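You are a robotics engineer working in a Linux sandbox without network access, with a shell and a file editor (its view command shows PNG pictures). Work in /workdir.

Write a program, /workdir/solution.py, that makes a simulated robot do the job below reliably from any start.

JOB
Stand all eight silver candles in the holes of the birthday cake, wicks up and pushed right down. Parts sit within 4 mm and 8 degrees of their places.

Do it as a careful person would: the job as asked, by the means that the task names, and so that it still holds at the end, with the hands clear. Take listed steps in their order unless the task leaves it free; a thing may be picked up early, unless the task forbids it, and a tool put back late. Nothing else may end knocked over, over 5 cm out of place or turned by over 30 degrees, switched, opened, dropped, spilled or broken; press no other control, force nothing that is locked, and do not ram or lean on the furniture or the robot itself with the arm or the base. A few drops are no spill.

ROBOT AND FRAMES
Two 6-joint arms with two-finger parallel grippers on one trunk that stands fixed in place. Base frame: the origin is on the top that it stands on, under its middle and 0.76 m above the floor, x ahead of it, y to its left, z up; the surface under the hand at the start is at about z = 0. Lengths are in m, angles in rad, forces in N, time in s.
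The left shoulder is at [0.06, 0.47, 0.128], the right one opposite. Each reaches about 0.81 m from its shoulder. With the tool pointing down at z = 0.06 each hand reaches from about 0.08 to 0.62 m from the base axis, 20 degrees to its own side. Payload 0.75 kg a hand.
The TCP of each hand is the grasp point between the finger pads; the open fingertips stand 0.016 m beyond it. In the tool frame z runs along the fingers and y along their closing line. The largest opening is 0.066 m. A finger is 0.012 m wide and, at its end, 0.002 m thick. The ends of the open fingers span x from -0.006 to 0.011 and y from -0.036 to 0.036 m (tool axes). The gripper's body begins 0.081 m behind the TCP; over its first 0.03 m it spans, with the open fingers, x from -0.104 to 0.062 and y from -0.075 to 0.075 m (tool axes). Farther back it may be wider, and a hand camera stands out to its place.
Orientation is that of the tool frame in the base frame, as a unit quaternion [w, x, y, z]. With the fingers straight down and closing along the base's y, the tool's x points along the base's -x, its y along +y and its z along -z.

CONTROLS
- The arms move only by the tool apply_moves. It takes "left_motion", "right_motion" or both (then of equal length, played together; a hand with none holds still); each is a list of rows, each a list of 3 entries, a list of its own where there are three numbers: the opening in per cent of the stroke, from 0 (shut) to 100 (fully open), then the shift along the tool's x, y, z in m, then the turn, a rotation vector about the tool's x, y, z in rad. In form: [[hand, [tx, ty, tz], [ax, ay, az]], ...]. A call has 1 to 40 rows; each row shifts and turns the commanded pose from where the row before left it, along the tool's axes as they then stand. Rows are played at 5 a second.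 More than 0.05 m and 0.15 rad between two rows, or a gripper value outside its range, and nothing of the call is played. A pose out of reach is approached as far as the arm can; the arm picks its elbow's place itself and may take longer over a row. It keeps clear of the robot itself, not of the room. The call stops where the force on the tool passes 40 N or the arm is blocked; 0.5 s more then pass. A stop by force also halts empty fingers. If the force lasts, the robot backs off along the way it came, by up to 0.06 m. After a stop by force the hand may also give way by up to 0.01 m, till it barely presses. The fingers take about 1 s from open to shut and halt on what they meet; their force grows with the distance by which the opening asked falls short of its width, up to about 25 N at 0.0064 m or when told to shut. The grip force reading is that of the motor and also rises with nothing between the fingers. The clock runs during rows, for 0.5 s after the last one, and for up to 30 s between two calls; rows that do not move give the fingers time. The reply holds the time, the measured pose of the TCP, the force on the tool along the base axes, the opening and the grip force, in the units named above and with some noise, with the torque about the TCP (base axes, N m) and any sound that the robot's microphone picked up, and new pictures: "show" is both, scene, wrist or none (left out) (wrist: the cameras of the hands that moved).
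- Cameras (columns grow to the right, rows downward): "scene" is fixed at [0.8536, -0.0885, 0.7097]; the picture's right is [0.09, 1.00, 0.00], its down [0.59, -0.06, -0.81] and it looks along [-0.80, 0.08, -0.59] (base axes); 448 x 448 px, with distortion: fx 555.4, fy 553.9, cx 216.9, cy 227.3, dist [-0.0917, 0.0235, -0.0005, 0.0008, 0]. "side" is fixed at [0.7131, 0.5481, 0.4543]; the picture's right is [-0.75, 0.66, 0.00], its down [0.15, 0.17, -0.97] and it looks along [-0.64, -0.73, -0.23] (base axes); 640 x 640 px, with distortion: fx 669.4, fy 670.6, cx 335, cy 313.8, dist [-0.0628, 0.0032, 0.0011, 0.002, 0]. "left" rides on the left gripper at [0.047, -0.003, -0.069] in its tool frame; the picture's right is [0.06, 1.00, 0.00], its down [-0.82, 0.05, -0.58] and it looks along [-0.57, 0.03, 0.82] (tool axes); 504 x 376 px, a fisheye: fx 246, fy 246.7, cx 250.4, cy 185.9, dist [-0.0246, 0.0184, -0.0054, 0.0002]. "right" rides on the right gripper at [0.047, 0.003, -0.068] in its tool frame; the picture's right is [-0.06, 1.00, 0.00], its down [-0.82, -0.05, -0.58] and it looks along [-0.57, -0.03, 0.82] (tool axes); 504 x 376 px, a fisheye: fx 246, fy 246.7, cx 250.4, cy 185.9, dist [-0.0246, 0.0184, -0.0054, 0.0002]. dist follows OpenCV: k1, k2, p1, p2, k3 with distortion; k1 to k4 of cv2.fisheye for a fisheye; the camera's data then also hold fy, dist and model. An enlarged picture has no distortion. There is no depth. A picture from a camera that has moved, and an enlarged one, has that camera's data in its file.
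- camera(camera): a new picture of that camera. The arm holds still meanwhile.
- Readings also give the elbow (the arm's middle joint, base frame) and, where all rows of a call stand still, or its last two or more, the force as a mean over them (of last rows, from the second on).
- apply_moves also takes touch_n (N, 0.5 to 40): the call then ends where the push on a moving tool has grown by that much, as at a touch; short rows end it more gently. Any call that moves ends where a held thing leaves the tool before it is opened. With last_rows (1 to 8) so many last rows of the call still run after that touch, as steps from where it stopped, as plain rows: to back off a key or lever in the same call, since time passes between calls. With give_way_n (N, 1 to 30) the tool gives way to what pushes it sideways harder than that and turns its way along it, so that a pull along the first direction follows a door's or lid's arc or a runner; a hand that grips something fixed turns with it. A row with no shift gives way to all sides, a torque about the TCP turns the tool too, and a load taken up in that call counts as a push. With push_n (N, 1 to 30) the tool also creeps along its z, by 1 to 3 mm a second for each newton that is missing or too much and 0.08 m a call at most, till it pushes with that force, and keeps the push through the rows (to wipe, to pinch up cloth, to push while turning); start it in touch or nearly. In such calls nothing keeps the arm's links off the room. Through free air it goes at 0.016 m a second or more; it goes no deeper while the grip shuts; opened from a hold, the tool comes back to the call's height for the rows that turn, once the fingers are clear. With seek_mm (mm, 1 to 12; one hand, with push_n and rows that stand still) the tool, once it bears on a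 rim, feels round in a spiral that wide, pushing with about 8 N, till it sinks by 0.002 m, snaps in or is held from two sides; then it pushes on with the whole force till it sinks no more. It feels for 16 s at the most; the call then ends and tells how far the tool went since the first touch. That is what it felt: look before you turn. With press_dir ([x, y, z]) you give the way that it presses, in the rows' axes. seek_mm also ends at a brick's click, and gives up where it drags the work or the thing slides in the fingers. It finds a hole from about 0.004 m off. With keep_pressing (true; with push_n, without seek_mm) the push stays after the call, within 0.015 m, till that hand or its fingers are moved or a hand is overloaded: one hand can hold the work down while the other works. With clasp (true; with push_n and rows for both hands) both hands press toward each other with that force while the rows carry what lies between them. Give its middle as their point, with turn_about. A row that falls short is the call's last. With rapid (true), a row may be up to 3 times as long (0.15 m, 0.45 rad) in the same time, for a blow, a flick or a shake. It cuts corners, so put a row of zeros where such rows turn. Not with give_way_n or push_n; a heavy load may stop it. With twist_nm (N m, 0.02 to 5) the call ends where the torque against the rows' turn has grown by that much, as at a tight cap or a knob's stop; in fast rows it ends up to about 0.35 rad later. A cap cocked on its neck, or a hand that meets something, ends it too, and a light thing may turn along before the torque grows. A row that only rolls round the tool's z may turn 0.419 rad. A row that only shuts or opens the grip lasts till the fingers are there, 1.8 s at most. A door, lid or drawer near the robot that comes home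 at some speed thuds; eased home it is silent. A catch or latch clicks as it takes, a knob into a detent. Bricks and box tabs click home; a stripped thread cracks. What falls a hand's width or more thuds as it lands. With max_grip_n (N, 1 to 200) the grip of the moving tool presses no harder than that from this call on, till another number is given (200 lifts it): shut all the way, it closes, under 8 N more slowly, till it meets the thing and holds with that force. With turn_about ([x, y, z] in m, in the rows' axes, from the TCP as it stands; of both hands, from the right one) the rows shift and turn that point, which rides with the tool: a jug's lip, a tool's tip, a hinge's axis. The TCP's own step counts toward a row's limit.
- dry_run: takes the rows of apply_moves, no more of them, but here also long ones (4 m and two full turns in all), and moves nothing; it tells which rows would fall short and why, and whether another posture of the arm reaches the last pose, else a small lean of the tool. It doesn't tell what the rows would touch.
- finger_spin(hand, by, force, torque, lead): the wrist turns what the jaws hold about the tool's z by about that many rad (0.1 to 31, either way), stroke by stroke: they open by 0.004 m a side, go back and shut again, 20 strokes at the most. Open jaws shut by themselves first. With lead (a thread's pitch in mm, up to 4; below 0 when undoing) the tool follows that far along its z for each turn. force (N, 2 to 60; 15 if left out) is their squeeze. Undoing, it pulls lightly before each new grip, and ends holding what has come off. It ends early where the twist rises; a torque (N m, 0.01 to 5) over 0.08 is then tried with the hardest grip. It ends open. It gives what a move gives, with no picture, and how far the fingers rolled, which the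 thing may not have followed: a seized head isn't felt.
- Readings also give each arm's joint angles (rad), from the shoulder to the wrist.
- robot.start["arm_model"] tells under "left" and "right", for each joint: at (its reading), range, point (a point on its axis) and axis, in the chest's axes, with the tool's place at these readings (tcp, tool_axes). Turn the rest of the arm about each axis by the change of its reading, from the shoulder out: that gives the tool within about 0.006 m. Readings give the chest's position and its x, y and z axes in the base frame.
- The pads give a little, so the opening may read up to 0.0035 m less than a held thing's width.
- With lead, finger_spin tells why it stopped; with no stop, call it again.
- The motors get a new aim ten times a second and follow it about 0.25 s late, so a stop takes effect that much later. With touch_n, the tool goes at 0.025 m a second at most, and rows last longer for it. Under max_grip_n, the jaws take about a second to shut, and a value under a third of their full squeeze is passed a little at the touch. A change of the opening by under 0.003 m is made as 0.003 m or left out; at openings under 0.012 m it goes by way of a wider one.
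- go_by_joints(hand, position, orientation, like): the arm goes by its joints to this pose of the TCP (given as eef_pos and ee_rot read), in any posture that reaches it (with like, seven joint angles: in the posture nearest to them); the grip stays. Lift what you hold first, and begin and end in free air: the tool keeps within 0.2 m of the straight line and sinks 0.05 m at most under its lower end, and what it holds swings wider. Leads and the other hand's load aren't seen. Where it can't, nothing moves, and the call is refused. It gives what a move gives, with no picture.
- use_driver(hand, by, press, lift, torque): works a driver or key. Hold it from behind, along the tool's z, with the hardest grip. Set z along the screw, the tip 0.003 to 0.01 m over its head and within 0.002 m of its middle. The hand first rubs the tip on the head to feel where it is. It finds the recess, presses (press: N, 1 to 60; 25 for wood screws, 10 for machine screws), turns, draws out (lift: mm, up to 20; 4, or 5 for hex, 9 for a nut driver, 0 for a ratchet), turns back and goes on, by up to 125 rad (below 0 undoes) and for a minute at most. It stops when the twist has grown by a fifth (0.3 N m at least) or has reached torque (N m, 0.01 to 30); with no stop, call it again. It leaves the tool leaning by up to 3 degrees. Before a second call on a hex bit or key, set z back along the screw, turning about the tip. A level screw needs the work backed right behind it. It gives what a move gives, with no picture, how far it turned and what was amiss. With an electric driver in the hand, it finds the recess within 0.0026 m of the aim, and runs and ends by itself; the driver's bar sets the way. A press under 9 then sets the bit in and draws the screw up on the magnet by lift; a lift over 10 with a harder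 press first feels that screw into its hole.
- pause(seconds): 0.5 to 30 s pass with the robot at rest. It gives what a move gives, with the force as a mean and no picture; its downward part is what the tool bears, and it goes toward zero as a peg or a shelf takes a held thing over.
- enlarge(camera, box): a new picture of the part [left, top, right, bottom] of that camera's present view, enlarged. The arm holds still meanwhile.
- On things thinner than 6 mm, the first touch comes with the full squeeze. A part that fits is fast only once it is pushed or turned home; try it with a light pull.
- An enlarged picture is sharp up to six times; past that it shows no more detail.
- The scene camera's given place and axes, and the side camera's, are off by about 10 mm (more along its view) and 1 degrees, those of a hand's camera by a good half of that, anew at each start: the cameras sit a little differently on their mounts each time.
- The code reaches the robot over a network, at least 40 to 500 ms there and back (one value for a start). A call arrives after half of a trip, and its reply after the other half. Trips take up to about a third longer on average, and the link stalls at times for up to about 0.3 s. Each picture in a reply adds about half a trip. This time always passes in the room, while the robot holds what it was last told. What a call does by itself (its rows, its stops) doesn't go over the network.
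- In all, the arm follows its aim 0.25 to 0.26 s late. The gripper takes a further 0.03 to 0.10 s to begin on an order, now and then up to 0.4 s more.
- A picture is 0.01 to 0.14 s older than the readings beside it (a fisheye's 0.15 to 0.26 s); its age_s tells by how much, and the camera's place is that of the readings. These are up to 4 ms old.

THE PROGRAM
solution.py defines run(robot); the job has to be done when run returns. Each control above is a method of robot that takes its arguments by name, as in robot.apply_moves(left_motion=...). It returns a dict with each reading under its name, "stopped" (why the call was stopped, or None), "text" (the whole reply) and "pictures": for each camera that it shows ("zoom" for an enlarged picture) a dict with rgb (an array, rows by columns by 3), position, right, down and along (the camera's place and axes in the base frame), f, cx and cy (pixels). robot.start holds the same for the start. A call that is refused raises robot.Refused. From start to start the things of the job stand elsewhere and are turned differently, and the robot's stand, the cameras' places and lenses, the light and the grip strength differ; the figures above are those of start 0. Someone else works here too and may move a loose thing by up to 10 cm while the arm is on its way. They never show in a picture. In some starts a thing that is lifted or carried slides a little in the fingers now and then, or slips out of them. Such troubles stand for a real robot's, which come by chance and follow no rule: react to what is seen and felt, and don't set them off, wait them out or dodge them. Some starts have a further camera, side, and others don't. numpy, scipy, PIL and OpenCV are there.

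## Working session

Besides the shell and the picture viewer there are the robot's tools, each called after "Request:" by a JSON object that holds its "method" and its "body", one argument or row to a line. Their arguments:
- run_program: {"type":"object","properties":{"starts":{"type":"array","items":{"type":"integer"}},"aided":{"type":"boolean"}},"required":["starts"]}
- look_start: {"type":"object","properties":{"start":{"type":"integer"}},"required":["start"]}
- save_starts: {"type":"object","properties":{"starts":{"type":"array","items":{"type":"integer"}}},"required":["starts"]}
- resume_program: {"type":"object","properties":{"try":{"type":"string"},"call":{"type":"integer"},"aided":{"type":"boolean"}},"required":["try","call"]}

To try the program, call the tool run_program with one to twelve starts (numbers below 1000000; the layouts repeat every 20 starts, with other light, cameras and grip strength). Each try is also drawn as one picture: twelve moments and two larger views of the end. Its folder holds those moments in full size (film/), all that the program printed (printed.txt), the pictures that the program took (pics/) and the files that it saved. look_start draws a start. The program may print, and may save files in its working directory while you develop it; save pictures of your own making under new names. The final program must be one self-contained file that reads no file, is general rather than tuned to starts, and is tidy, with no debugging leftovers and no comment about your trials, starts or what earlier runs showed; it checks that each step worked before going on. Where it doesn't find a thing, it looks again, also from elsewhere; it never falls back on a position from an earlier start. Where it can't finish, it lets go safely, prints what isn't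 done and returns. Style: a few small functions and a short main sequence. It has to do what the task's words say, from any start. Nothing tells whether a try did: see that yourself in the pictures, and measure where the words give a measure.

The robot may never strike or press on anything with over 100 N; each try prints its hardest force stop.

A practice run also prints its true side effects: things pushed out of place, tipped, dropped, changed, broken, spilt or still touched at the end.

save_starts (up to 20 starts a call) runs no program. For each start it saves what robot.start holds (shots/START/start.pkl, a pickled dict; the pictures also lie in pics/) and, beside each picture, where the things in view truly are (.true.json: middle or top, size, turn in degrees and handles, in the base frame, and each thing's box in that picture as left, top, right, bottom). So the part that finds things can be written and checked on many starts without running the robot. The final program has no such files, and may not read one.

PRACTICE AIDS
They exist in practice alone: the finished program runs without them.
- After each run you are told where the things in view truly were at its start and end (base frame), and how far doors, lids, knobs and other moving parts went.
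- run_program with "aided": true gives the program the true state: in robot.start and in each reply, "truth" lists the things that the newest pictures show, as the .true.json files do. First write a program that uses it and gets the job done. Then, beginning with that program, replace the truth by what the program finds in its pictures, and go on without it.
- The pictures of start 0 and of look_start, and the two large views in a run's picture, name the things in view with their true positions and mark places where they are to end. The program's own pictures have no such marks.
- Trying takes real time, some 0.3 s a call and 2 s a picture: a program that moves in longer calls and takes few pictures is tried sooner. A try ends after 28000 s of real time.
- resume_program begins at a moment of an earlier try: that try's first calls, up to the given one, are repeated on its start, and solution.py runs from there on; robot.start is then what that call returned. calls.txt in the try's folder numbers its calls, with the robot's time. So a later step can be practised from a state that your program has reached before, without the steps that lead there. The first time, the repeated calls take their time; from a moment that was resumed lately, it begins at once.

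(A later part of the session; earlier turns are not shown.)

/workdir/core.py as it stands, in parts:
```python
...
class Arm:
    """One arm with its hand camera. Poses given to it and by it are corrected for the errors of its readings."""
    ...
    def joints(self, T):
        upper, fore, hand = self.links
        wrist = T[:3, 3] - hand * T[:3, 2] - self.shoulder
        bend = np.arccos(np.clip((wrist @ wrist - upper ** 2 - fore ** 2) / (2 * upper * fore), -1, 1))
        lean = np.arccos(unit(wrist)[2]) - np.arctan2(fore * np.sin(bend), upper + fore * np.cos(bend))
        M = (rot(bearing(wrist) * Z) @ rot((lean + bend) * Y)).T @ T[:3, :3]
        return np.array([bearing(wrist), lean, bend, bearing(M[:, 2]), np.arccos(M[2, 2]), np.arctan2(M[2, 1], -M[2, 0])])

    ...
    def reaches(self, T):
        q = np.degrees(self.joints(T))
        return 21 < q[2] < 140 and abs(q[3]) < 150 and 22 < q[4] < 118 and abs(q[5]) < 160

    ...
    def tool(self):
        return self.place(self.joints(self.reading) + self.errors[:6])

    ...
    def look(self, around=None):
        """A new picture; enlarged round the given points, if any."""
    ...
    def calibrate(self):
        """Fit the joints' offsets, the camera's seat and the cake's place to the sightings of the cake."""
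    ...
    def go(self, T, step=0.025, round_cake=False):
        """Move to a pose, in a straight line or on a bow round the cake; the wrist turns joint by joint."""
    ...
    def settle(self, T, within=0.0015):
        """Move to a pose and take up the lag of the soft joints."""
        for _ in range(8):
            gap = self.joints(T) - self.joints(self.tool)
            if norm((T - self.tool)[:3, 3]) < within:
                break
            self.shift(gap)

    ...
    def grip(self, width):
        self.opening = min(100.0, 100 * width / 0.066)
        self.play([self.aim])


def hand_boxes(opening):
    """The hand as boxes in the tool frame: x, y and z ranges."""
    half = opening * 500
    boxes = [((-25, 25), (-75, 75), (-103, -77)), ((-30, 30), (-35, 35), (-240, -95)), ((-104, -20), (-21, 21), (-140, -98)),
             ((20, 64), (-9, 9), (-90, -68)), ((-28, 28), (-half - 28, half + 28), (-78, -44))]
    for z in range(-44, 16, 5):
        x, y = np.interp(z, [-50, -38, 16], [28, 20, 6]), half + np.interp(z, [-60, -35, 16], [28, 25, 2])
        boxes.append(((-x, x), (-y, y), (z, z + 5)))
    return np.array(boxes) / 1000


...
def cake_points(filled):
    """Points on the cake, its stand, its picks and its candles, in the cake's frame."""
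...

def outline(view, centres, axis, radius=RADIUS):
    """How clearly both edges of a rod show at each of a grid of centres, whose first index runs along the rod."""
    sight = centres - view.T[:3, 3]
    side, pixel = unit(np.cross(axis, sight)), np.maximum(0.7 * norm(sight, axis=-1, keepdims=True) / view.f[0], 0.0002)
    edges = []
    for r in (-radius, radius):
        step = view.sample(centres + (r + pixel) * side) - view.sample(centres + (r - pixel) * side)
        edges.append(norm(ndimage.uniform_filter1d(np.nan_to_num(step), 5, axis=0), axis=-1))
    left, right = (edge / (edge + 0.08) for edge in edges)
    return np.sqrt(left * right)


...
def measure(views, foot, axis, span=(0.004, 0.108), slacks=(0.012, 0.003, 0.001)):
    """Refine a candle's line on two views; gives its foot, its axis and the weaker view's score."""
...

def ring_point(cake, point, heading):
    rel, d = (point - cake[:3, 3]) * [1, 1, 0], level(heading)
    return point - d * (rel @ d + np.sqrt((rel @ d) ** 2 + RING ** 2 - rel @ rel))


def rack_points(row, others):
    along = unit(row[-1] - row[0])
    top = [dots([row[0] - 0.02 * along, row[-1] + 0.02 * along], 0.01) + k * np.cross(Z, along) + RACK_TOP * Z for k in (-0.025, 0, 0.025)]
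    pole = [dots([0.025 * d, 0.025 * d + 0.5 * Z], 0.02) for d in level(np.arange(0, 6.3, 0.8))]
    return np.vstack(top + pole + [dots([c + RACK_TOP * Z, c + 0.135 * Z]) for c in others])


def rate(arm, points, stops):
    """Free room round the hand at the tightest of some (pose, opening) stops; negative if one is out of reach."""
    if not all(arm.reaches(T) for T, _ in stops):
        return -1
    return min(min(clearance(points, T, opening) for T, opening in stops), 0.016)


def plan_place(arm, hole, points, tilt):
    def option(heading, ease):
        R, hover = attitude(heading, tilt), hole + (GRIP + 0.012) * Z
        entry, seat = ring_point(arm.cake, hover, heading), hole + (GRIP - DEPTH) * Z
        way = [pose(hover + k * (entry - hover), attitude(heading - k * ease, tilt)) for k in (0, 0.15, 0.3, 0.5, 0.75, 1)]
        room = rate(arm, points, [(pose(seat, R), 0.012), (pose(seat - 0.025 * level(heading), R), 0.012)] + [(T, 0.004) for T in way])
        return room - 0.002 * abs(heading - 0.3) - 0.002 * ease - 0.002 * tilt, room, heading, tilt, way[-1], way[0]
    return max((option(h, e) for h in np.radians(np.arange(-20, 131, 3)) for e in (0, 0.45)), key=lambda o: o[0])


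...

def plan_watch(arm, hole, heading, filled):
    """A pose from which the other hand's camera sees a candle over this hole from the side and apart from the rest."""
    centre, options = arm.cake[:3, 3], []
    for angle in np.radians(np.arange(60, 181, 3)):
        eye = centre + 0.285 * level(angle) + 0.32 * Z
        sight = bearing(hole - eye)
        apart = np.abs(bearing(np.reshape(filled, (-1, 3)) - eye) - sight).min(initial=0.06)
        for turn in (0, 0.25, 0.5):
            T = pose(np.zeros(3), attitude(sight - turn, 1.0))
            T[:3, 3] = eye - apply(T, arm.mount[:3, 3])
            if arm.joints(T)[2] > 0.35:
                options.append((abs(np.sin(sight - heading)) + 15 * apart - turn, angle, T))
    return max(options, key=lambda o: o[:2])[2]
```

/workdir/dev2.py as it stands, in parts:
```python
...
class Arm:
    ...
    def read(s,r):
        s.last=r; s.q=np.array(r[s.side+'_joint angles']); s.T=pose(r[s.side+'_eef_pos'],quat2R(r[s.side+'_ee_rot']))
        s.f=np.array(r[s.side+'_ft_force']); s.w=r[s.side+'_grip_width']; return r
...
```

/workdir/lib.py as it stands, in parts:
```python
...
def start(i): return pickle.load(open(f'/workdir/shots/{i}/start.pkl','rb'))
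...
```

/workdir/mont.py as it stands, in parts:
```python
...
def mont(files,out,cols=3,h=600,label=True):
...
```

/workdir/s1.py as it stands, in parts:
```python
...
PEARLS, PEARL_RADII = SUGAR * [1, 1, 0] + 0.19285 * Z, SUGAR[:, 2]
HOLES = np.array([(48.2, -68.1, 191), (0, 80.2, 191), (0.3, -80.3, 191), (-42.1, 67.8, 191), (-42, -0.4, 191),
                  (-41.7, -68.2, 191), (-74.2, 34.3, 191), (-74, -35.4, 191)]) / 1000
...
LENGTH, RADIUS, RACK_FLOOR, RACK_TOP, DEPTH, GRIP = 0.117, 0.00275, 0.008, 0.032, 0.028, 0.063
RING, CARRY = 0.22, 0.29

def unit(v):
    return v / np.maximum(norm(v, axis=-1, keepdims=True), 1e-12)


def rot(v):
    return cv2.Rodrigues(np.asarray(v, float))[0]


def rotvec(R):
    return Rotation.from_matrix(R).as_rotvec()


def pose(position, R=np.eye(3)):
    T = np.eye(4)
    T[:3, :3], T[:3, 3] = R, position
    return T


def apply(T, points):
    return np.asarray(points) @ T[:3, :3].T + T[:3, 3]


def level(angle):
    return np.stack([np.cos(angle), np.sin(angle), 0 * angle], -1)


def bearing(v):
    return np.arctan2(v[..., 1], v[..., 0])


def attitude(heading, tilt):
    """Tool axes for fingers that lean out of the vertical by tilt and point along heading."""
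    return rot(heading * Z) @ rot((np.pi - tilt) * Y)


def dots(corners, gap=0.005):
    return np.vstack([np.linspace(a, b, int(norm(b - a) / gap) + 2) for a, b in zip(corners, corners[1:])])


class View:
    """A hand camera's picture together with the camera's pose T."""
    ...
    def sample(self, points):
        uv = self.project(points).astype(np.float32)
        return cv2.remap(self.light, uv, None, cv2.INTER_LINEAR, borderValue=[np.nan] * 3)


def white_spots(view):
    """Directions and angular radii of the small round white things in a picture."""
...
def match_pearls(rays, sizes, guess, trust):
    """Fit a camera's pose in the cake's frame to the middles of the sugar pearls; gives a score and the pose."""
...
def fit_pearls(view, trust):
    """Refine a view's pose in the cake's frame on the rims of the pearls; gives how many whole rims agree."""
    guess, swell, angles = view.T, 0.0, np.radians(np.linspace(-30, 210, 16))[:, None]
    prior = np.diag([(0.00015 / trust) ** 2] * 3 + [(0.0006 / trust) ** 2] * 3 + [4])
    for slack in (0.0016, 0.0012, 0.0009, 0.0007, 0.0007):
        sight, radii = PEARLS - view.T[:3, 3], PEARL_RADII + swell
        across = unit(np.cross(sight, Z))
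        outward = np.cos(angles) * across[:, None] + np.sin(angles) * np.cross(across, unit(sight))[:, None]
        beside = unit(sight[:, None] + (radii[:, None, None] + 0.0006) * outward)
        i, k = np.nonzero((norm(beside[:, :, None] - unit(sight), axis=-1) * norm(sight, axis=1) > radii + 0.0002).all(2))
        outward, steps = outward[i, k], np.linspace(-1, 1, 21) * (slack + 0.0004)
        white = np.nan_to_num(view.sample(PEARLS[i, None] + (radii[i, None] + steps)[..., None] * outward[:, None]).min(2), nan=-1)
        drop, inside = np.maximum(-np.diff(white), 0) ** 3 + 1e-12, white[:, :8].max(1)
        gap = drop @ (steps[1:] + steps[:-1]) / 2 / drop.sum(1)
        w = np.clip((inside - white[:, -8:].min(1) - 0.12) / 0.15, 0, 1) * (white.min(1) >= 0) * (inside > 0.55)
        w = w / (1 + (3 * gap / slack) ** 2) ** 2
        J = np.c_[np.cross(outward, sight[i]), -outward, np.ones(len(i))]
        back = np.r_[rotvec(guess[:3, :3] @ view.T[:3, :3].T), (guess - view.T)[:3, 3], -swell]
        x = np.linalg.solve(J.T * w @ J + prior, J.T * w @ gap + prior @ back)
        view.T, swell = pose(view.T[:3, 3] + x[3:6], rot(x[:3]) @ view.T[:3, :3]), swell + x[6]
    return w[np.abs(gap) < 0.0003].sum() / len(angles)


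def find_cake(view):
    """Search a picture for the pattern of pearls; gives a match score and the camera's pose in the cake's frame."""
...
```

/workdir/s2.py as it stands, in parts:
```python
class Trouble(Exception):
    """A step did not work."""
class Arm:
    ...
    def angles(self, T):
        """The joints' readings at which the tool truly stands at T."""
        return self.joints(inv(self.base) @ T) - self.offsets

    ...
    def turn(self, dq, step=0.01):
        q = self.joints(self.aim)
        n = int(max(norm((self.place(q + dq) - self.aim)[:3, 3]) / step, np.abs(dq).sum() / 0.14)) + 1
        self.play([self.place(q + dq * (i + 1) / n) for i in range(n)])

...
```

```bash
cd /workdir && sed -i 's/(1 + (3 \* gap \/ slack) \*\* 2) \*\* 2/(1 + (3 * gap \/ slack) ** 2)/; s/for slack in (0.0016, 0.0012, 0.0009, 0.0007, 0.0007)/for slack in np.geomspace(0.0024, 0.0006, 14)/' s1.py && cat >> s1.py <<'E'
def greyness(view, spots):
    """How clearly an upright candle shows at each spot of the table, as a grey line against the wood."""
    centres = spots[:, None] + np.arange(0.036, 0.12, 0.007)[:, None] * Z
    sight = centres - view.T[:3, 3]
    side = unit(np.cross(Z, sight)) * (RADIUS + 1.5 * norm(sight, axis=-1, keepdims=True) / view.f[0])
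    left, middle, right = (c[..., 2] / (c.sum(-1) + 0.1) for c in (view.sample(centres + k * side) for k in (-1, 0, 1)))
    return np.clip(np.nan_to_num(middle - np.maximum(left, right)) / 0.03, -0.3, 1).mean(1)


def find_row(views, count):
    """The best fitting row of upright candles, from right to left, and the score of each."""
    cell, corner = 0.0015, np.array([0.02, -0.36, 0])
    grid = corner + cell * np.stack([*np.mgrid[:270, :480], np.zeros((270, 480))], -1)
    votes = ndimage.gaussian_filter(sum(np.array([greyness(view, line) for line in grid]) for view in views), 0.6)
    fits = []
    for angle in np.radians(np.arange(40, 140, 0.4)):
        steps = np.rint(np.outer(np.arange(count) * PITCH / cell, level(angle)[:2])).astype(int)
        total = sum(np.roll(votes, -step, (0, 1)) for step in steps)
        first = np.unravel_index(total.argmax(), total.shape)
        fits.append((total.max(), angle, first, votes[tuple(((first + steps) % votes.shape).T)]))
    _, angle, first, scores = max(fits, key=lambda fit: fit[0])
    return grid[first] + np.outer(np.arange(count) * PITCH, level(angle)), scores


E
python3 - <<'E'
src=open('/workdir/core.py').read()
def part(a,b): return src[src.index(a):src.index(b)]
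open('/workdir/s1.py','a').write(part('def outline','def ring_point'))
s=open('/workdir/s1.py').read().replace('RING, CARRY = 0.22, 0.29','RING, PITCH, HOVER = 0.22, 0.042, 0.018')
open('/workdir/s1.py','w').write(s)
open('/workdir/s3.py','w').write(part('def hand_boxes','def outline')+'''def rack_points(row, along):
    """Points on the rack, on the candles in it and on the robot's pole."""
    top = [dots([row[0] - 0.32 * along, row[-1] + 0.02 * along], 0.01)[-34:] + k * np.cross(Z, along) + RACK_TOP * Z for k in (-0.025, 0, 0.025)]
    pole = [dots([0.025 * d, 0.025 * d + 0.5 * Z], 0.02) for d in level(np.arange(0, 6.3, 0.8))]
    return np.vstack(top + pole + [dots([c + RACK_TOP * Z, c + 0.135 * Z]) for c in row[1:]])


'''+part('def ring_point','def rack_points')+part('def rate','def plan_place')+'''def plan_place(arm, hole, points):
    """Poses of the hand for one hole: where it comes in from the ring round the cake, and over the hole."""
    def option(heading, tilt, ease):
        R, hover = attitude(heading, tilt), hole + (GRIP + HOVER) * Z
        entry, seat, back = ring_point(arm.cake, hover, heading), hole + (GRIP - DEPTH) * Z, -0.025 * level(heading)
        way = [pose(hover + k * (entry - hover), attitude(heading - k * ease, tilt)) for k in (0, 0.15, 0.3, 0.5, 0.75, 1)]
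        room = rate(arm, points, [(pose(p, R), 0.012) for p in (seat, seat + back, hover + back)] + [(T, 0.004) for T in way])
        return room - 0.002 * abs(heading - 0.3) - 0.002 * ease - 0.004 * tilt, room, way[-1], way[0]
    for tilts in ([55], [65, 75, 80]):
        best = max((option(*np.radians([h, t, e])) for h in range(-20, 131, 3) for t in tilts for e in (0, 25)), key=lambda o: o[0])
        if best[1] > 0.008:
            break
    return best[1:]


def plan_pick(arm, spot, points, hover):
    """The pose in which the hand takes a candle from the rack, leaning as it will over the cake."""
    def option(heading):
        R, at, back = attitude(heading, np.arccos(-hover[2, 2])), spot + (RACK_FLOOR + GRIP) * Z, -0.04 * level(heading)
        room = rate(arm, points, [(pose(at + back + 0.09 * Z, R), 0.025), (pose(at + back, R), 0.025), (pose(at, R), 0.025),
                                  (pose(at + 0.06 * Z, R), 0.004), (pose(at + 0.14 * Z, R), 0.004)])
        q = arm.angles(pose(at, R))
        return room - 0.0005 * np.abs(q - arm.angles(hover)).sum() + 0.003 * min(q[4], 0.7), room, pose(at, R)
    return max((option(h) for h in np.radians(np.arange(-20, 141, 5))), key=lambda o: o[0])[1:]


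'''+src[src.index('def plan_watch'):].replace('arm.mount','arm.seat').replace('arm.joints(T)','arm.angles(T)')+'\n\n')
E
cat > s4.py <<'E'
PARK = pose([0.33, 0.40, 0.36], attitude(-0.5, 0.5))
HOME = pose([0.27, -0.22, 0.34], attitude(0.4, 0.6))
LOOKOUTS = {"right": [pose([0.33, y, 0.38], attitude(0.45, 0.4)) for y in (-0.2, -0.11, -0.3)],
            "left": [pose([0.33, y, 0.36], attitude(-0.45, 0.55)) for y in (0.06, 0.15)]}
TOURS = {"right": [(10, 25, 0.15, 0.36), (-5, 45, 0.16, 0.31), (15, 50, 0.16, 0.28), (40, 35, 0.15, 0.34), (75, 30, 0.16, 0.34), (75, 50, 0.18, 0.30)],
         "left": [(-35, 30, 0.18, 0.35), (-55, 45, 0.19, 0.31), (-75, 35, 0.19, 0.34), (-90, 50, 0.19, 0.31)]}
SURVEY = [pose(p, attitude(*np.radians(a))) for p, a in (((0.33, -0.33, 0.34), (95, 28)), ((0.33, -0.15, 0.37), (95, 25)),
                                                         ((0.16, -0.25, 0.32), (15, 15)), ((0.17, -0.28, 0.26), (70, 35)))]


def note(*args, **kw):
    pass


def sight(arm):
    """Search for the cake and take a close picture of it; gives the arm's reading and the camera's pose in the cake's frame."""
    arm.robot.pause(seconds=0.5)
    wide = arm.look()
    score, seen = find_cake(wide)
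    if score < 5:
        return []
    view = arm.look(apply(wide.T @ inv(seen), PEARLS))
    view.T = match_pearls(*white_spots(view), seen, 0.01)[1]
    score = fit_pearls(view, 0.02)
    note("sight", view, side=arm.side, score=score)
    return [(arm.reading, view.T)] if score > 9 else []


def learn(arm):
    """Find the cake and look at it from several sides to learn the errors of the arm and its camera."""
    for lookout in LOOKOUTS[arm.side] * 2:
        arm.go(lookout)
        sights = sight(arm)
        if not sights:
            continue
        arm.calibrate(sights)
        for heading, tilt, distance, height in TOURS[arm.side]:
            T = pose(arm.cake[:3, 3] - distance * level(np.radians(heading)) + height * Z, attitude(*np.radians([heading, tilt])))
            if arm.reaches(T):
                arm.go(T, round_cake=True)
                sights += sight(arm)
        misfit = arm.calibrate(sights)
        note("learn", side=arm.side, n=len(sights), misfit=misfit, cake=arm.cake[:3, 3])
        if len(sights) > 3 and misfit < 1.5:
            return
    raise Trouble(f"the {arm.side} camera did not find the cake")


def survey(arm, count):
    """The places of the candles that stand in the rack."""
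    views = []
    arm.grip(0.066)
    for T in SURVEY:
        arm.go(T)
        arm.robot.pause(seconds=0.5)
        views.append(arm.look())
    row, scores = find_row(views, count)
    note("survey", *views, first=row[0], last=row[-1], scores=scores)
    arm.go(HOME)
    return row


def shifted(T, by):
    return pose(T[:3, 3] + by, T[:3, :3])


def spot_candle(views, spot, reach):
    """The place near spot where the views best show a candle standing in the rack, and the score."""
    grid = spot + np.stack([*np.mgrid[-reach:reach:41j, -reach:reach:41j], np.zeros((41, 41))], -1).reshape(-1, 3)
    scores = np.array([outline(view, grid + np.arange(0.036, 0.11, 0.002)[:, None, None] * Z, Z).mean(0) for view in views])
    best = scores.sum(0).argmax()
    return grid[best], scores[:, best]


def pick(arm, grasp, points):
    """Take the candle from the rack."""
    spot, ahead = grasp[:3, 3] * [1, 1, 0], unit(grasp[:3, 2] * [1, 1, 0])
    above = shifted(grasp, 0.09 * Z - 0.04 * ahead)
    aside = max((shifted(above, k * grasp[:3, 1]) for k in (-0.05, 0.05)), key=lambda T: rate(arm, points, [(T, 0.025)]))
    arm.grip(0.025)
    arm.go(shifted(aside, 0.05 * Z), round_cake=True)
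    views = []
    for T in (aside, above):
        arm.go(T)
        arm.robot.pause(seconds=0.5)
        views.append(arm.look())
    found, scores = spot_candle(views, spot, 0.012)
    note("above", *views, gap=found - spot, scores=scores)
    grasp = shifted(grasp, found - spot)
    arm.go(shifted(grasp, -0.04 * ahead), 0.015)
    arm.settle(shifted(grasp, -0.04 * ahead), 0.002)
    views.append(arm.look())
    again, scores = spot_candle(views[::2], found, 0.006)
    note("before", views[-1], gap=again - found, scores=scores, at=again)
    grasp = shifted(grasp, again - found)
    arm.settle(grasp)
    note("grasp", gap=(arm.tool() - grasp)[:3, 3])
    arm.grip(0)
    held = inv(arm.tool()) @ pose(again + RACK_FLOOR * Z)
    arm.turn(arm.angles(shifted(grasp, 0.035 * Z)) - arm.angles(grasp), 0.006)
    arm.go(shifted(grasp, 0.14 * Z))
    return held


def close_look(arm, points):
    """An enlarged picture of the cake and some points over it, with its pose in the cake's frame, fitted on the pearls."""
    view = arm.look(apply(arm.cake, np.vstack([PEARLS, points])))
    camera = view.T
    view.T = match_pearls(*white_spots(view), inv(arm.cake) @ camera, 0.002)[1]
    score = fit_pearls(view, 0.002)
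    cake = camera @ inv(view.T)
    note("close", view, side=arm.side, score=score, moved=(cake - arm.cake)[:3, 3] + (cake - arm.cake)[:3, 2] * 0.19, turned=rotvec(cake[:3, :3] @ arm.cake[:3, :3].T))
    if score > 3:
        arm.cake = cake
    return view


def inspect(hand, watcher, held, hole):
    """Measure the held candle with both cameras; gives its pose in the tool's frame."""
    hand.robot.pause(seconds=1)
    candle = inv(hand.cake) @ hand.tool() @ held
    points = np.vstack([hole - 0.008 * Z, apply(candle, [0 * Z, 0.055 * Z])])
    views = [close_look(watcher, points), close_look(hand, points)]
    candle = inv(hand.cake) @ hand.tool() @ held
    foot, axis, scores = measure(views, candle[:3, 3], candle[:3, 2], (max(0.004, hole[2] + 0.004 - candle[2, 3]), 0.05))
    note("measure", gap=foot - candle[:3, 3], axis=axis, scores=np.array(scores), foot=foot - hole, hole=hole)
    return inv(hand.tool()) @ hand.cake @ pose(foot, rot(np.cross(candle[:3, 2], axis)) @ candle[:3, :3])


def upright(hand, held, foot):
    """The tool's pose that stands the held candle upright with its foot at a point of the cake's frame."""
    candle = hand.tool() @ held
    return pose(apply(hand.cake, foot), rot(np.cross(candle[:3, 2], hand.cake[:3, 2])) @ candle[:3, :3]) @ inv(held)


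def lower(hand, held, hole, height):
    """Lower the foot by the shoulder alone, steering it over the hole with the wrist, whose joints slide finely."""
    def foot(dq=0):
        return (inv(hand.cake) @ hand.tool(dq) @ held)[:3, 3] - hole
    for _ in range(60):
        at, moves = foot(), np.array([foot(dq) - foot() for dq in np.eye(6) * 1e-4]) / 1e-4
        down = max(at[2] - height, 0) / -moves[1, 2]
        miss = (at + moves[1] * np.clip(at[2] / -moves[1, 2], 0, down))[:2]
        note("lower", at=at, miss=miss, q=hand.joints(hand.reading), aim=hand.joints(hand.aim))
        dq = np.zeros(6)
        if norm(miss) > 0.0003 + 0.1 * max(at[2] - 0.003, 0) and at[2] > -0.001:
            dq[3:5] = np.linalg.solve(moves[3:5, :2].T, -miss)
        elif at[2] > height + 0.0007:
            dq[1] = min(down, 0.002 / -moves[1, 2])
        else:
            return
        hand.turn(dq, 0.002)


def place(hand, watcher, held, hole, entry, hover):
    hand.go(entry, round_cake=True)
    hand.go(hover, 0.012)
    hand.settle(hover, 0.003)
    held = inspect(hand, watcher, held, hole)
    hand.settle(upright(hand, held, hole + 0.011 * Z), 0.0012)
    lower(hand, held, hole, 0.006)
    held = inspect(hand, watcher, held, hole)
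    lower(hand, held, hole, -0.005)
    held = inspect(hand, watcher, held, hole)
    return held
E
cat > flow.py <<'E'
import pickle
exec(''.join(open('/workdir/s%d.py'%i).read() for i in (1,2,3,4)))
np.set_printoptions(precision=2,suppress=True,linewidth=200)
LOG=[]
def note(tag,*views,**kw):
    LOG.append((tag,[{k:(v if k!='rgb' else cv2.imencode('.png',v)[1]) for k,v in w.__dict__.items() if k!='light'} for w in views],kw))
    MM=('gap','moved','foot','at','miss','first','last','cake')
    print(tag,*['%s=%s'%(k,np.round(v*1e3,1) if k in MM else np.round(np.degrees(v),2) if k in('axis','turned','q','aim') else v if isinstance(v,str) else np.round(v,2)) for k,v in kw.items() if k!='hole'])
def dump(): pickle.dump(LOG,open('log.pkl','wb'))
def save(*arms,**kw): pickle.dump(([{k:v for k,v in a.__dict__.items() if k!='robot'} for a in arms],kw),open('state.pkl','wb'))
def run(robot):
  try:
    hand,watcher=Arm(robot,'right'),Arm(robot,'left')
    watcher.go(PARK); hand.grip(0); watcher.grip(0); hand.go(HOME); learn(watcher); watcher.go(PARK); learn(hand)
    row=survey(hand,8); along=unit(row[-1]-row[0])
    i=4; hole=HOLES[i]
    points=np.vstack([apply(hand.cake,cake_points([])),rack_points(row,along)])
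    room,entry,hover=plan_place(hand,apply(hand.cake,hole),points); room2,grasp=plan_pick(hand,row[0],points,hover); note('plan',room=room*1e3,room2=room2*1e3)
    held=pick(hand,grasp,points)
    watcher.go(plan_watch(watcher,apply(watcher.cake,hole),bearing(hover[:3,2]),[]))
    held=place(hand,watcher,held,hole,entry,hover)
    save(hand,watcher,held=held,row=row,entry=entry,hover=hover)
  finally: dump()
E
cat > ld.py <<'E'
import pickle,cv2,numpy as np
_g={}; exec(open('/workdir/s1.py').read(),_g); View=_g['View']
def load(d):
    out=[]
    for tag,vs,kw in pickle.load(open(f'/workdir/runs/{d}/log.pkl','rb')):
        V=[]
        for s in vs:
            v=View.__new__(View); v.__dict__.update(s); v.rgb=cv2.imdecode(s['rgb'],1); v.light=np.sqrt(v.rgb.astype(np.float32)/255); V.append(v)
        out.append((tag,V,kw))
    return out
E
cat > t9.py <<'E'
from flow import *
from ld import load; import glob,lib,time
class Rb: pass
for d in sorted(glob.glob('runs/013_*')):
    L=load(d[5:]); r=Rb(); r.start=lib.start(int(d.split('start')[1])%20); A=Arm(r,'right'); S=[]; sc=[]
    for tag,V,kw in L:
        if tag=='sight' and kw['side']=='right':
            v=V[1]; v.T=match_pearls(*white_spots(v),kw['T0'],0.01)[1]; sc.append(fit_pearls(v,0.02)); S.append((v.reading,v.T))
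    print(d,np.array(sc),A.calibrate(S),A.cake[:3,3]*1e3,np.degrees(A.offsets),np.degrees(rotvec(A.base[:3,:3])))
    row=[k['row'] for t,v,k in L if t=='row'][0]; cy=-0.07
    row=apply(A.cake@pose([-.47,-cy,0]),row)
    for t,V,k in L:
        for v in V: A.reading=v.reading; v.T=A.tool()@A.seat
    V=[v[0] for t,v,k in L if t=='survey']
    t=time.time(); f,s=find_row([V[j] for j in (0,1,5,6)],8); print((f-row).T[:2]*1e3,s,time.time()-t)
    t=time.time(); points=np.vstack([apply(A.cake,cake_points([])),rack_points(f,unit(f[-1]-f[0]))])
    for i in (0,4):
      room,entry,hover=plan_place(A,apply(A.cake,HOLES[i]),points); room2,grasp=plan_pick(A,row[0],points,hover); print(room,room2,np.degrees([bearing(hover[:3,2]),np.arccos(-hover[2,2]),bearing(grasp[:3,2])]),time.time()-t)
E
python3 t9.py
```

```text
runs/013_start20 [20.98 24.75 20.37 16.61 22.88 15.64 17.37] 0.4440327121101376 [467.05 -68.48  -0.  ] [ 0.    0.2   0.26  0.8   0.33 -0.21] [ 0.08 -0.28 -0.  ]
[[ 0.49 -0.23  0.05 -0.68 -1.4  -2.12 -1.84 -2.56]
 [-2.62 -2.62 -2.62 -2.62 -2.62 -2.62 -2.62 -2.62]] [1.58 2.14 2.07 1.9  1.99 1.6  1.41 1.32] 2.4264514446258545
0.0 0.016 [16. 65. 25.] 0.6255812644958496
0.016 0.015838645065847326 [16. 55. 30.] 0.8187785148620605
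runs/013_start25 [20.3  25.05 20.39 17.17 23.96 16.72 18.32] 0.38622807841185247 [473.28 -68.42   0.  ] [ 0.   -0.28 -0.03  0.69 -0.85  4.5 ] [0.19 0.28 0.  ]
[[-0.74 -0.84 -0.95 -1.05 -1.15 -1.26 -1.36 -1.46]
 [-2.17 -2.61 -2.05 -2.48 -2.92 -2.36 -2.8  -2.24]] [1.07 1.09 2.14 2.02 2.12 2.27 1.93 1.73] 2.449005603790283
0.0 0.016 [ 16.  65. 125.] 0.6383571624755859
0.016 0.016 [ 16.  55. 125.] 0.8345720767974854
runs/013_start32 [20.71 25.23 18.8  15.97 24.04 16.02 16.45] 0.5245807762990475 [473.99 -66.26   0.  ] [ 0.   -0.28 -0.31  1.57 -1.3   2.6 ] [0.46 0.46 0.  ]
[[ 0.84  0.2  -0.45 -0.09 -0.73 -1.38 -2.02 -2.66]
 [-0.92 -0.93 -0.94 -0.94 -0.95 -0.96 -0.97 -0.98]] [2.05 2.57 2.14 1.79 1.16 1.03 0.8  1.2 ] 2.40187931060791
0.0 0.016 [16. 65. 15.] 0.6474339962005615
0.016 0.016 [16. 55. 20.] 0.850527286529541
```

Request:
{"method": "run_program", "body": {
  "starts": [20],
  "aided": true
}}

```text
start 20: the program ran to its end; ended at 246 s after 165 calls; force stops 0; side effects: candle is still touched; picture: runs/014_start20/film.png
truly, at the start (base frame, m): silver birthday candle middle [0.203, 0.124, 0.072], turned 179.0 degrees; silver birthday candle middle [0.202, 0.082, 0.072], turned 179.0 degrees; silver birthday candle middle [0.202, 0.04, 0.072], turned 179.0 degrees; silver birthday candle middle [0.201, -0.002, 0.072], turned 179.0 degrees; silver birthday candle middle [0.2, -0.044, 0.072], turned 179.0 degrees; silver birthday candle middle [0.199, -0.086, 0.072], turned 179.0 degrees; silver birthday candle middle [0.199, -0.128, 0.072], turned 179.0 degrees; silver birthday candle middle [0.198, -0.17, 0.072], turned 179.0 degrees; pearl cake pick middle [0.496, -0.138, 0.242], turned -90.0 degrees; pearl cake pick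 middle [0.496, 0.01, 0.237], turned 90.0 degrees; chocolate birthday cake middle [0.47, -0.07, 0.157], turned 0.0 degrees; pearl cake pick middle [0.561, -0.066, 0.252], turned 0.0 degrees; greeting card middle [0.501, 0.52, 0.074], turned -85.0 degrees; black mobile phone middle [0.29, 0.44, 0.005], turned -80.0 degrees; phone side button middle [0.324, 0.408, 0.005], slid to -0.0 (shut 0.0, open 0.001); glass cake stand middle [0.47, -0.07, 0.053], turned 180.0 degrees
truly, at the end (base frame, m): silver birthday candle middle [0.203, 0.124, 0.072], turned 179.0 degrees; silver birthday candle middle [0.202, 0.082, 0.072], turned 179.0 degrees; silver birthday candle middle [0.202, 0.04, 0.072], turned 179.0 degrees; silver birthday candle middle [0.201, -0.002, 0.072], turned 179.0 degrees; silver birthday candle middle [0.2, -0.044, 0.072], turned 179.0 degrees; silver birthday candle middle [0.199, -0.086, 0.072], turned 179.0 degrees; silver birthday candle middle [0.199, -0.128, 0.072], turned 179.0 degrees; silver birthday candle middle [0.432, -0.066, 0.253], turned 179.0 degrees; pearl cake pick middle [0.494, -0.138, 0.241], turned -92.0 degrees; chocolate birthday cake middle [0.47, -0.07, 0.156], turned 0.0 degrees; pearl cake pick middle [0.491, 0.01, 0.236], turned 94.0 degrees; pearl cake pick middle [0.561, -0.069, 0.251], turned -4.0 degrees; glass cake stand middle [0.47, -0.07, 0.053], turned 180.0 degrees; wooden candle block middle [0.201, -0.023, 0.016], turned -91.0 degrees; red candle lighter middle [0.305, -0.304, 0.011], turned 20.0 degrees; brass candle snuffer middle [0.348, -0.367, 0.018], turned -2.0 degrees
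truly, parts that move: phone side button slides from 0 (shut) to 1 (open) mm: -0 at the start, -0 to -0 on the way, -0 at the end; lighter trigger slides from 0 (shut) to 7 (open) mm: -0 at the start, -0 to -0 on the way, -0 at the end; camera shutter button slides from 0 (shut) to 2 (open) mm: -0 at the start, -0 to -0 on the way, -0 at the end; lighter safety slide slides from 0 (shut) to 8 (open) mm: -0 at the start, -0 to -0 on the way, -0 at the end; camera power button slides from 0 (shut) to 2 (open) mm: -0 at the start, -0 to -0 on the way, -0 at the end; camera battery flap turns from 0 (shut) to 110 (open) degrees: 0 at the start, 0 to 0 on the way, 0 at the end; blue flip cap turns from 0 (shut) to 170 (open) degrees: 170 at the start, 170 to 170 on the way, 170 at the end
1  53.07  58.11] aim=[ 58.73  25.08  69.64 -43.74  52.4   58.41]
lower at=[0.6 0.2 0.5] miss=[0.6 0.3] q=[ 58.91  25.17  69.19 -43.53  53.04  58.38] aim=[ 58.73  25.08  69.64 -43.57  52.48  58.41]
lower at=[-0.   1.   0.5] miss=[-0.   1.1] q=[ 58.97  25.27  69.   -43.36  53.21  58.53] aim=[ 58.73  25.08  69.64 -43.39  52.61  58.41]
lower at=[-0.4  1.2  0.4] miss=[-0.3  1.3] q=[ 58.94  25.23  69.01 -43.17  53.15  58.45] aim=[ 58.73  25.08  69.64 -43.45  52.86  58.41]
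lower at=[-0.2  1.   0.3] miss=[-0.1  1. ] q=[ 58.93  25.13  69.25 -43.33  52.9   58.38] aim=[ 58.73  25.08  69.64 -43.64  53.11  58.41]
lower at=[-0.   0.4  0.2] miss=[-0.   0.4] q=[ 58.99  25.25  69.08 -43.49  53.26  58.34] aim=[ 58.73  25.08  69.64 -43.75  53.34  58.41]
lower at=[-0.4 -1.2 -0.1] miss=[-0.4 -1.2] q=[ 58.97  25.17  69.18 -43.45  53.54  58.33] aim=[ 58.73  25.08  69.64 -43.78  53.43  58.41]
lower at=[-0.2 -1.2 -0.3] miss=[-0.2 -1.2] q=[ 58.98  25.16  69.28 -43.62  53.44  58.49] aim=[ 58.73  25.08  69.64 -43.84  53.1   58.41]
lower at=[-0.2 -1.1 -0.4] miss=[-0.2 -1.1] q=[ 58.97  25.15  69.3  -43.59  53.38  58.37] aim=[ 58.73  25.08  69.64 -43.83  52.8   58.41]
lower at=[ 0.1  1.  -0. ] miss=[0.1 1. ] q=[ 58.97  25.16  69.34 -43.59  52.83  58.46] aim=[ 58.73  25.08  69.64 -43.81  52.51  58.41]
lower at=[ 0.4  0.8 -0.1] miss=[0.4 0.8] q=[ 58.92  25.16  69.36 -43.58  52.78  58.43] aim=[ 58.73  25.08  69.64 -43.82  52.75  58.41]
lower at=[ 0.1  0.3 -0.7] miss=[0.1 0.3] q=[ 58.91  25.16  69.38 -43.43  52.88  58.21] aim=[ 58.73  25.08  69.64 -43.72  52.98  58.41]
lower at=[-0.1 -0.1 -0.9] miss=[-0.1 -0.1] q=[ 58.94  25.15  69.43 -43.52  52.97  58.26] aim=[ 58.73  25.3   69.64 -43.72  52.98  58.41]
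lower at=[ 0.1 -0.2 -1.1] miss=[ 0.1 -0.2] q=[ 58.93  25.18  69.43 -43.56  52.98  58.4 ] aim=[ 58.73  25.51  69.64 -43.72  52.98  58.41]
lower at=[ 0.2  0.1 -1.2] miss=[0.2 0.1] q=[ 58.98  25.21  69.46 -43.73  52.92  58.56] aim=[ 58.73  25.73  69.64 -43.72  52.98  58.41]
lower at=[-0.1 -0.3 -3.6] miss=[-0.1 -0.3] q=[ 58.97  25.34  69.6  -43.66  52.91  58.37] aim=[ 58.73  25.94  69.64 -43.72  52.98  58.41]
lower at=[ 0.5  0.4 -5.9] miss=[0.5 0.4] q=[ 58.98  25.64  69.62 -43.88  52.8   58.63] aim=[ 58.73  26.1   69.64 -43.72  52.98  58.41]
close side=left score=17.76 moved=[-0.2 -0.1 -1.7] turned=[-0.01 -0.01  0.01]
close side=right score=10.16 moved=[-0.1  0.4 -1.3] turned=[-0.01 -0.04 -0.05]
measure gap=[-16.6  -5.5   1.5] axis=[15.75  7.58 54.57] scores=[0.58 0.53] foot=[-16.2  -5.2  -3.4]
```

```bash
cd /workdir && grep -v '^sight' runs/014_start20/printed.txt | cut -c1-175 | head -70; cat > t2.py <<'E'
from ld import *; from mont import mont; import sys
L=load(sys.argv[1]); ims=[]
for tag,V,kw in L:
    if tag in sys.argv[2].split(','): ims+=[v.rgb[::-1,::-1,::-1].copy() for v in V]
if len(sys.argv)>5: ims=[ims[i] for i in eval(sys.argv[5])]
print(len(ims),ims[0].shape)
mont(ims,'viz/a.png',int(sys.argv[3]),int(sys.argv[4]))
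E
python3 t2.py 014_start20 close 3 504 "(0,2,4,1,3,5)"
```

```text
learn side=left n=5 misfit=0.41 cake=[467.8 -67.7  -0. ]
learn side=right n=7 misfit=0.39 cake=[467.9 -68.   -0. ]
survey first=[ 195.5 -169.5    0. ] last=[199.6 124.5   0. ] scores=[1.35 1.96 1.95 2.02 1.64 1.63 1.59 1.29]
plan room=16.0 room2=16.0
above gap=[-0.6  0.6  0. ] scores=[0.48 0.44]
before gap=[-0.3 -0.3  0. ] scores=[0.47 0.5 ] at=[ 194.6 -169.2    0. ]
grasp gap=[ 0.1  0.4 -0.6]
close side=left score=17.54 moved=[-0.2  0.  -0.4] turned=[0.01 0.05 0.01]
close side=right score=11.71 moved=[ 0.3 -0.3 -0.3] turned=[-0.03 -0.19 -0.  ]
measure gap=[-0.6  2.5  0. ] axis=[-2.48 -3.17 57.15] scores=[0.66 0.63] foot=[-0.6  3.6 19.7]
lower at=[-0.8  0.3 11.6] miss=[-0.4  1. ] q=[ 59.14  23.62  70.05 -44.41  52.25  58.72] aim=[ 58.73  24.07  69.64 -44.6   52.05  58.41]
lower at=[ 0.5 -0.4  9.2] miss=[ 0.7 -0.1] q=[ 58.99  23.84  70.14 -44.48  52.15  58.74] aim=[ 58.73  24.28  69.64 -44.6   52.05  58.41]
lower at=[0.3 0.2 7.4] miss=[0.3 0.3] q=[ 59.    24.09  69.98 -44.26  52.25  58.54] aim=[ 58.73  24.5   69.64 -44.6   52.05  58.41]
lower at=[0.7 0.6 5.9] miss=[0.7 0.6] q=[ 58.97  24.21  70.08 -44.33  52.03  58.59] aim=[ 58.73  24.65  69.64 -44.6   52.05  58.41]
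lower at=[0.8 0.6 5.8] miss=[0.8 0.6] q=[ 58.96  24.23  70.09 -44.33  52.01  58.59] aim=[ 58.73  24.65  69.64 -44.4   52.27  58.41]
lower at=[ 0.5 -1.4  4. ] miss=[ 0.5 -1.4] q=[ 59.    24.52  69.8  -44.31  52.9   58.65] aim=[ 58.73  24.65  69.64 -44.18  52.51  58.41]
lower at=[ 0.2 -0.7  3.4] miss=[ 0.2 -0.7] q=[ 58.98  24.56  69.79 -44.12  52.82  58.87] aim=[ 58.73  24.65  69.64 -43.92  52.25  58.41]
lower at=[ 0.2 -0.3  3.4] miss=[ 0.2 -0.3] q=[ 58.96  24.54  69.82 -44.07  52.71  58.89] aim=[ 58.73  24.65  69.64 -43.81  52.13  58.41]
lower at=[-0.9  1.7  3.1] miss=[-0.9  1.7] q=[ 58.97  24.57  69.76 -43.58  52.41  58.68] aim=[ 58.73  24.65  69.64 -43.72  52.07  58.41]
lower at=[-0.6  1.3  3.2] miss=[-0.6  1.3] q=[ 58.98  24.53  69.83 -43.73  52.4   58.64] aim=[ 58.73  24.65  69.64 -44.1   52.36  58.41]
lower at=[-0.1  0.6  3.5] miss=[-0.1  0.6] q=[ 58.94  24.59  69.67 -43.72  52.59  58.36] aim=[ 58.73  24.65  69.64 -44.38  52.58  58.41]
lower at=[0.3 0.4 3.7] miss=[0.3 0.4] q=[ 58.93  24.53  69.79 -43.88  52.43  58.36] aim=[ 58.73  24.65  69.64 -44.45  52.7   58.41]
lower at=[ 0.9 -1.3  3.8] miss=[ 0.9 -1.3] q=[ 58.96  24.58  69.75 -44.3   52.87  58.63] aim=[ 58.73  24.65  69.64 -44.37  52.85  58.41]
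lower at=[-0.8 -0.7  2.5] miss=[-0.8 -0.7] q=[ 58.96  24.59  69.73 -43.65  52.94  58.48] aim=[ 58.73  24.65  69.64 -43.99  52.67  58.41]
lower at=[ 0.5 -1.1  3.5] miss=[ 0.5 -1.1] q=[ 58.94  24.57  69.75 -44.1   52.87  58.66] aim=[ 58.73  24.65  69.64 -44.21  52.41  58.41]
lower at=[-0.2  0.8  3.3] miss=[-0.2  0.8] q=[ 58.95  24.57  69.75 -43.74  52.5   58.56] aim=[ 58.73  24.65  69.64 -43.96  52.22  58.41]
lower at=[-0.8  0.8  2.8] miss=[-0.8  0.8] q=[ 58.91  24.59  69.68 -43.37  52.58  58.2 ] aim=[ 58.73  24.65  69.64 -44.08  52.39  58.41]
lower at=[ 0.3 -0.3  3.8] miss=[ 0.3 -0.3] q=[ 58.9   24.61  69.57 -43.73  52.77  58.09] aim=[ 58.73  24.65  69.64 -44.39  52.47  58.41]
lower at=[ 0.5 -0.1  3.9] miss=[ 0.5 -0.1] q=[ 58.91  24.53  69.75 -43.9   52.54  58.28] aim=[ 58.73  24.65  69.64 -44.26  52.44  58.41]
lower at=[ 0.6 -0.3  3.9] miss=[ 0.6 -0.3] q=[ 58.93  24.59  69.67 -43.99  52.71  58.39] aim=[ 58.73  24.65  69.64 -44.09  52.49  58.41]
lower at=[ 0.5 -0.3  3.9] miss=[ 0.5 -0.3] q=[ 58.92  24.6   69.62 -43.92  52.76  58.34] aim=[ 58.73  24.65  69.64 -43.87  52.49  58.41]
lower at=[-0.6  0.4  2.7] miss=[-0.6  0.4] q=[ 58.91  24.63  69.64 -43.46  52.72  58.31] aim=[ 58.73  24.65  69.64 -43.66  52.49  58.41]
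lower at=[-0.8  0.5  2.6] miss=[-0.8  0.5] q=[ 58.86  24.59  69.67 -43.22  52.6   58.08] aim=[ 58.73  24.65  69.64 -43.88  52.51  58.41]
lower at=[ 0.5 -0.1  3.6] miss=[ 0.5 -0.1] q=[ 58.88  24.63  69.6  -43.77  52.71  58.38] aim=[ 58.73  24.65  69.64 -44.18  52.53  58.41]
lower at=[ 0.5 -0.4  3.4] miss=[ 0.5 -0.4] q=[ 58.9   24.65  69.61 -43.84  52.8   58.4 ] aim=[ 58.73  24.65  69.64 -44.01  52.58  58.41]
lower at=[ 0.5 -0.4  3.5] miss=[ 0.5 -0.4] q=[ 58.9   24.65  69.59 -43.83  52.81  58.38] aim=[ 58.73  24.65  69.64 -43.82  52.56  58.41]
lower at=[-1.3  0.3  2.2] miss=[-1.3  0.3] q=[ 58.91  24.67  69.56 -43.19  52.9   58.25] aim=[ 58.73  24.65  69.64 -43.62  52.53  58.41]
lower at=[-0.1 -0.3  3.2] miss=[-0.1 -0.3] q=[ 58.89  24.6   69.64 -43.65  52.82  58.44] aim=[ 58.73  24.65  69.64 -44.07  52.45  58.41]
lower at=[ 0.  -0.3  3.2] miss=[ 0.  -0.3] q=[ 58.9   24.63  69.6  -43.68  52.87  58.57] aim=[ 58.73  24.65  69.64 -44.07  52.36  58.41]
close side=left score=17.6 moved=[ 0.   0.2 -0.2] turned=[ 0.03 -0.04 -0.  ]
close side=right score=13.58 moved=[-0.  -0.5  0. ] turned=[0.04 0.08 0.02]
measure gap=[ 0.  -1.3  0. ] axis=[ 0.86  1.88 57.26] scores=[0.7  0.52] foot=[ 0.1 -1.5  3.2]
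lower at=[ 0.1 -1.5  3.2] miss=[ 0.3 -1.2] q=[ 58.86  24.51  69.79 -43.72  52.7   58.5 ] aim=[ 58.73  24.65  69.64 -44.07  52.36  58.41]
lower at=[0.8 0.8 3.9] miss=[1.1 1.2] q=[ 58.88  24.68  69.52 -43.72  52.4   58.47] aim=[ 58.73  24.65  69.64 -43.91  52.13  58.41]
lower at=[0.6 0.6 3.4] miss=[0.8 0.9] q=[ 58.85  24.67  69.58 -43.61  52.39  58.42] aim=[ 58.73  24.65  69.64 -43.62  52.55  58.41]
lower at=[-0.3 -1.8  2. ] miss=[-0.1 -1.6] q=[ 58.89  24.75  69.51 -43.55  53.18  58.53] aim=[ 58.73  24.65  69.64 -43.4   52.87  58.41]
lower at=[-1.5 -0.7  1.8] miss=[-1.4 -0.5] q=[ 58.86  24.63  69.61 -43.03  52.9   58.41] aim=[ 58.73  24.65  69.64 -43.35  52.49  58.41]
lower at=[-0.6 -0.2  2.7] miss=[-0.4  0.1] q=[ 58.92  24.62  69.65 -43.49  52.71  58.59] aim=[ 58.73  24.65  69.64 -43.78  52.2   58.41]
lower at=[-0.5 -0.2  2.7] miss=[-0.3  0.1] q=[ 58.89  24.61  69.66 -43.44  52.65  58.43] aim=[ 58.73  24.65  69.64 -43.93  52.17  58.41]
lower at=[-0.5 -0.3  2.7] miss=[-0.3 -0. ] q=[ 58.91  24.66  69.58 -43.45  52.74  58.28] aim=[ 58.73  24.65  69.64 -44.04  52.15  58.41]
lower at=[-0.5 -0.3  2.9] miss=[-0.3  0. ] q=[ 58.91  24.66  69.55 -43.43  52.76  58.25] aim=[ 58.73  24.65  69.64 -44.14  52.11  58.41]
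lower at=[-0.4 -0.1  3. ] miss=[-0.2  0.2] q=[ 58.91  24.7   69.47 -43.41  52.79  58.22] aim=[ 58.73  24.87  69.64 -44.14  52.11  58.41]
lower at=[1.3 0.1 2.2] miss=[1.4 0.4] q=[ 58.91  24.86  69.58 -44.01  52.54  58.65] aim=[ 58.73  25.08  69.64 -44.14  52.11  58.41]
lower at=[0.3 1.  1.4] miss=[0.4 1.1] q=[ 58.88  24.92  69.47 -43.5   52.55  58.53] aim=[ 58.73  25.08  69.64 -43.69  52.37  58.41]
lower at=[0.1 0.6 1.2] miss=[0.2 0.7] q=[ 58.87  24.93  69.43 -43.37  52.66  58.28] aim=[ 58.73  25.08  69.64 -43.63  52.68  58.41]
lower at=[0.2 0.5 1.1] miss=[0.3 0.6] q=[ 58.85  24.92  69.45 -43.37  52.64  58.28] aim=[ 58.73  25.08  69.64 -43.61  52.87  58.41]
lower at=[ 0.4 -1.   1.1] miss=[ 0.4 -0.9] q=[ 58.82  24.87  69.52 -43.49  52.91  58.46] aim=[ 58.73  25.08  69.64 -43.55  53.05  58.41]
lower at=[ 0.1 -1.3  1.1] miss=[ 0.2 -1.2] q=[ 58.89  24.9   69.48 -43.64  53.14  58.75] aim=[ 58.73  25.08  69.64 -43.36  52.89  58.41]
lower at=[-0.8  0.5  0.7] miss=[-0.8  0.6] q=[ 58.85  24.87  69.5  -43.07  52.7   58.27] aim=[ 58.73  25.08  69.64 -43.22  52.63  58.41]
lower at=[-1.1  0.9  0.6] miss=[-1.1  1. ] q=[ 58.87  24.84  69.57 -43.05  52.59  58.35] aim=[ 58.73  25.08  69.64 -43.51  52.67  58.41]
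lower at=[-0.2 -0.4  1.3] miss=[-0.1 -0.3] q=[ 58.9   24.88  69.46 -43.43  52.92  58.25] aim=[ 58.73  25.08  69.64 -43.92  52.77  58.41]
lower at=[-0.2 -0.4  1.2] miss=[-0.2 -0.3] q=[ 58.9   24.89  69.47 -43.44  52.91  58.26] aim=[ 58.73  25.08  69.64 -43.95  52.68  58.41]
lower at=[-0.1 -0.4  1.2] miss=[-0.1 -0.3] q=[ 58.89  24.9   69.46 -43.43  52.9   58.25] aim=[ 58.73  25.08  69.64 -43.98  52.58  58.41]
lower at=[-0.1 -0.4  1.1] miss=[-0.1 -0.3] q=[ 58.89  24.9   69.48 -43.44  52.89  58.26] aim=[ 58.73  25.08  69.64 -43.98  52.5   58.41]
lower at=[ 0.2 -0.4  0.5] miss=[ 0.2 -0.3] q=[ 58.9   25.03  69.4  -43.52  52.95  58.3 ] aim=[ 58.73  25.08  69.64 -43.98  52.42  58.41]
lower at=[ 0.4 -0.2  0.5] miss=[ 0.4 -0.1] q=[ 58.93  25.15  69.22 -43.56  53.11  58.26] aim=[ 58.73  25.08  69.64 -43.89  52.37  58.41]
lower at=[ 0.5 -0.   0.5] miss=[0.5 0. ] q=[ 58.92  25.17  69.18 -43.51  53.07  58.11] aim=[ 58.73  25.08  69.64 -43.74  52.4   58.41]
lower at=[0.6 0.2 0.5] miss=[0.6 0.3] q=[ 58.91  25.17  69.19 -43.53  53.04  58.38] aim=[ 58.73  25.08  69.64 -43.57  52.48  58.41]
lower at=[-0.   1.   0.5] miss=[-0.   1.1] q=[ 58.97  25.27  69.   -43.36  53.21  58.53] aim=[ 58.73  25.08  69.64 -43.39  52.61  58.41]
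lower at=[-0.4  1.2  0.4] miss=[-0.3  1.3] q=[ 58.94  25.23  69.01 -43.17  53.15  58.45] aim=[ 58.73  25.08  69.64 -43.45  52.86  58.41]
6 (504, 504, 3)
```

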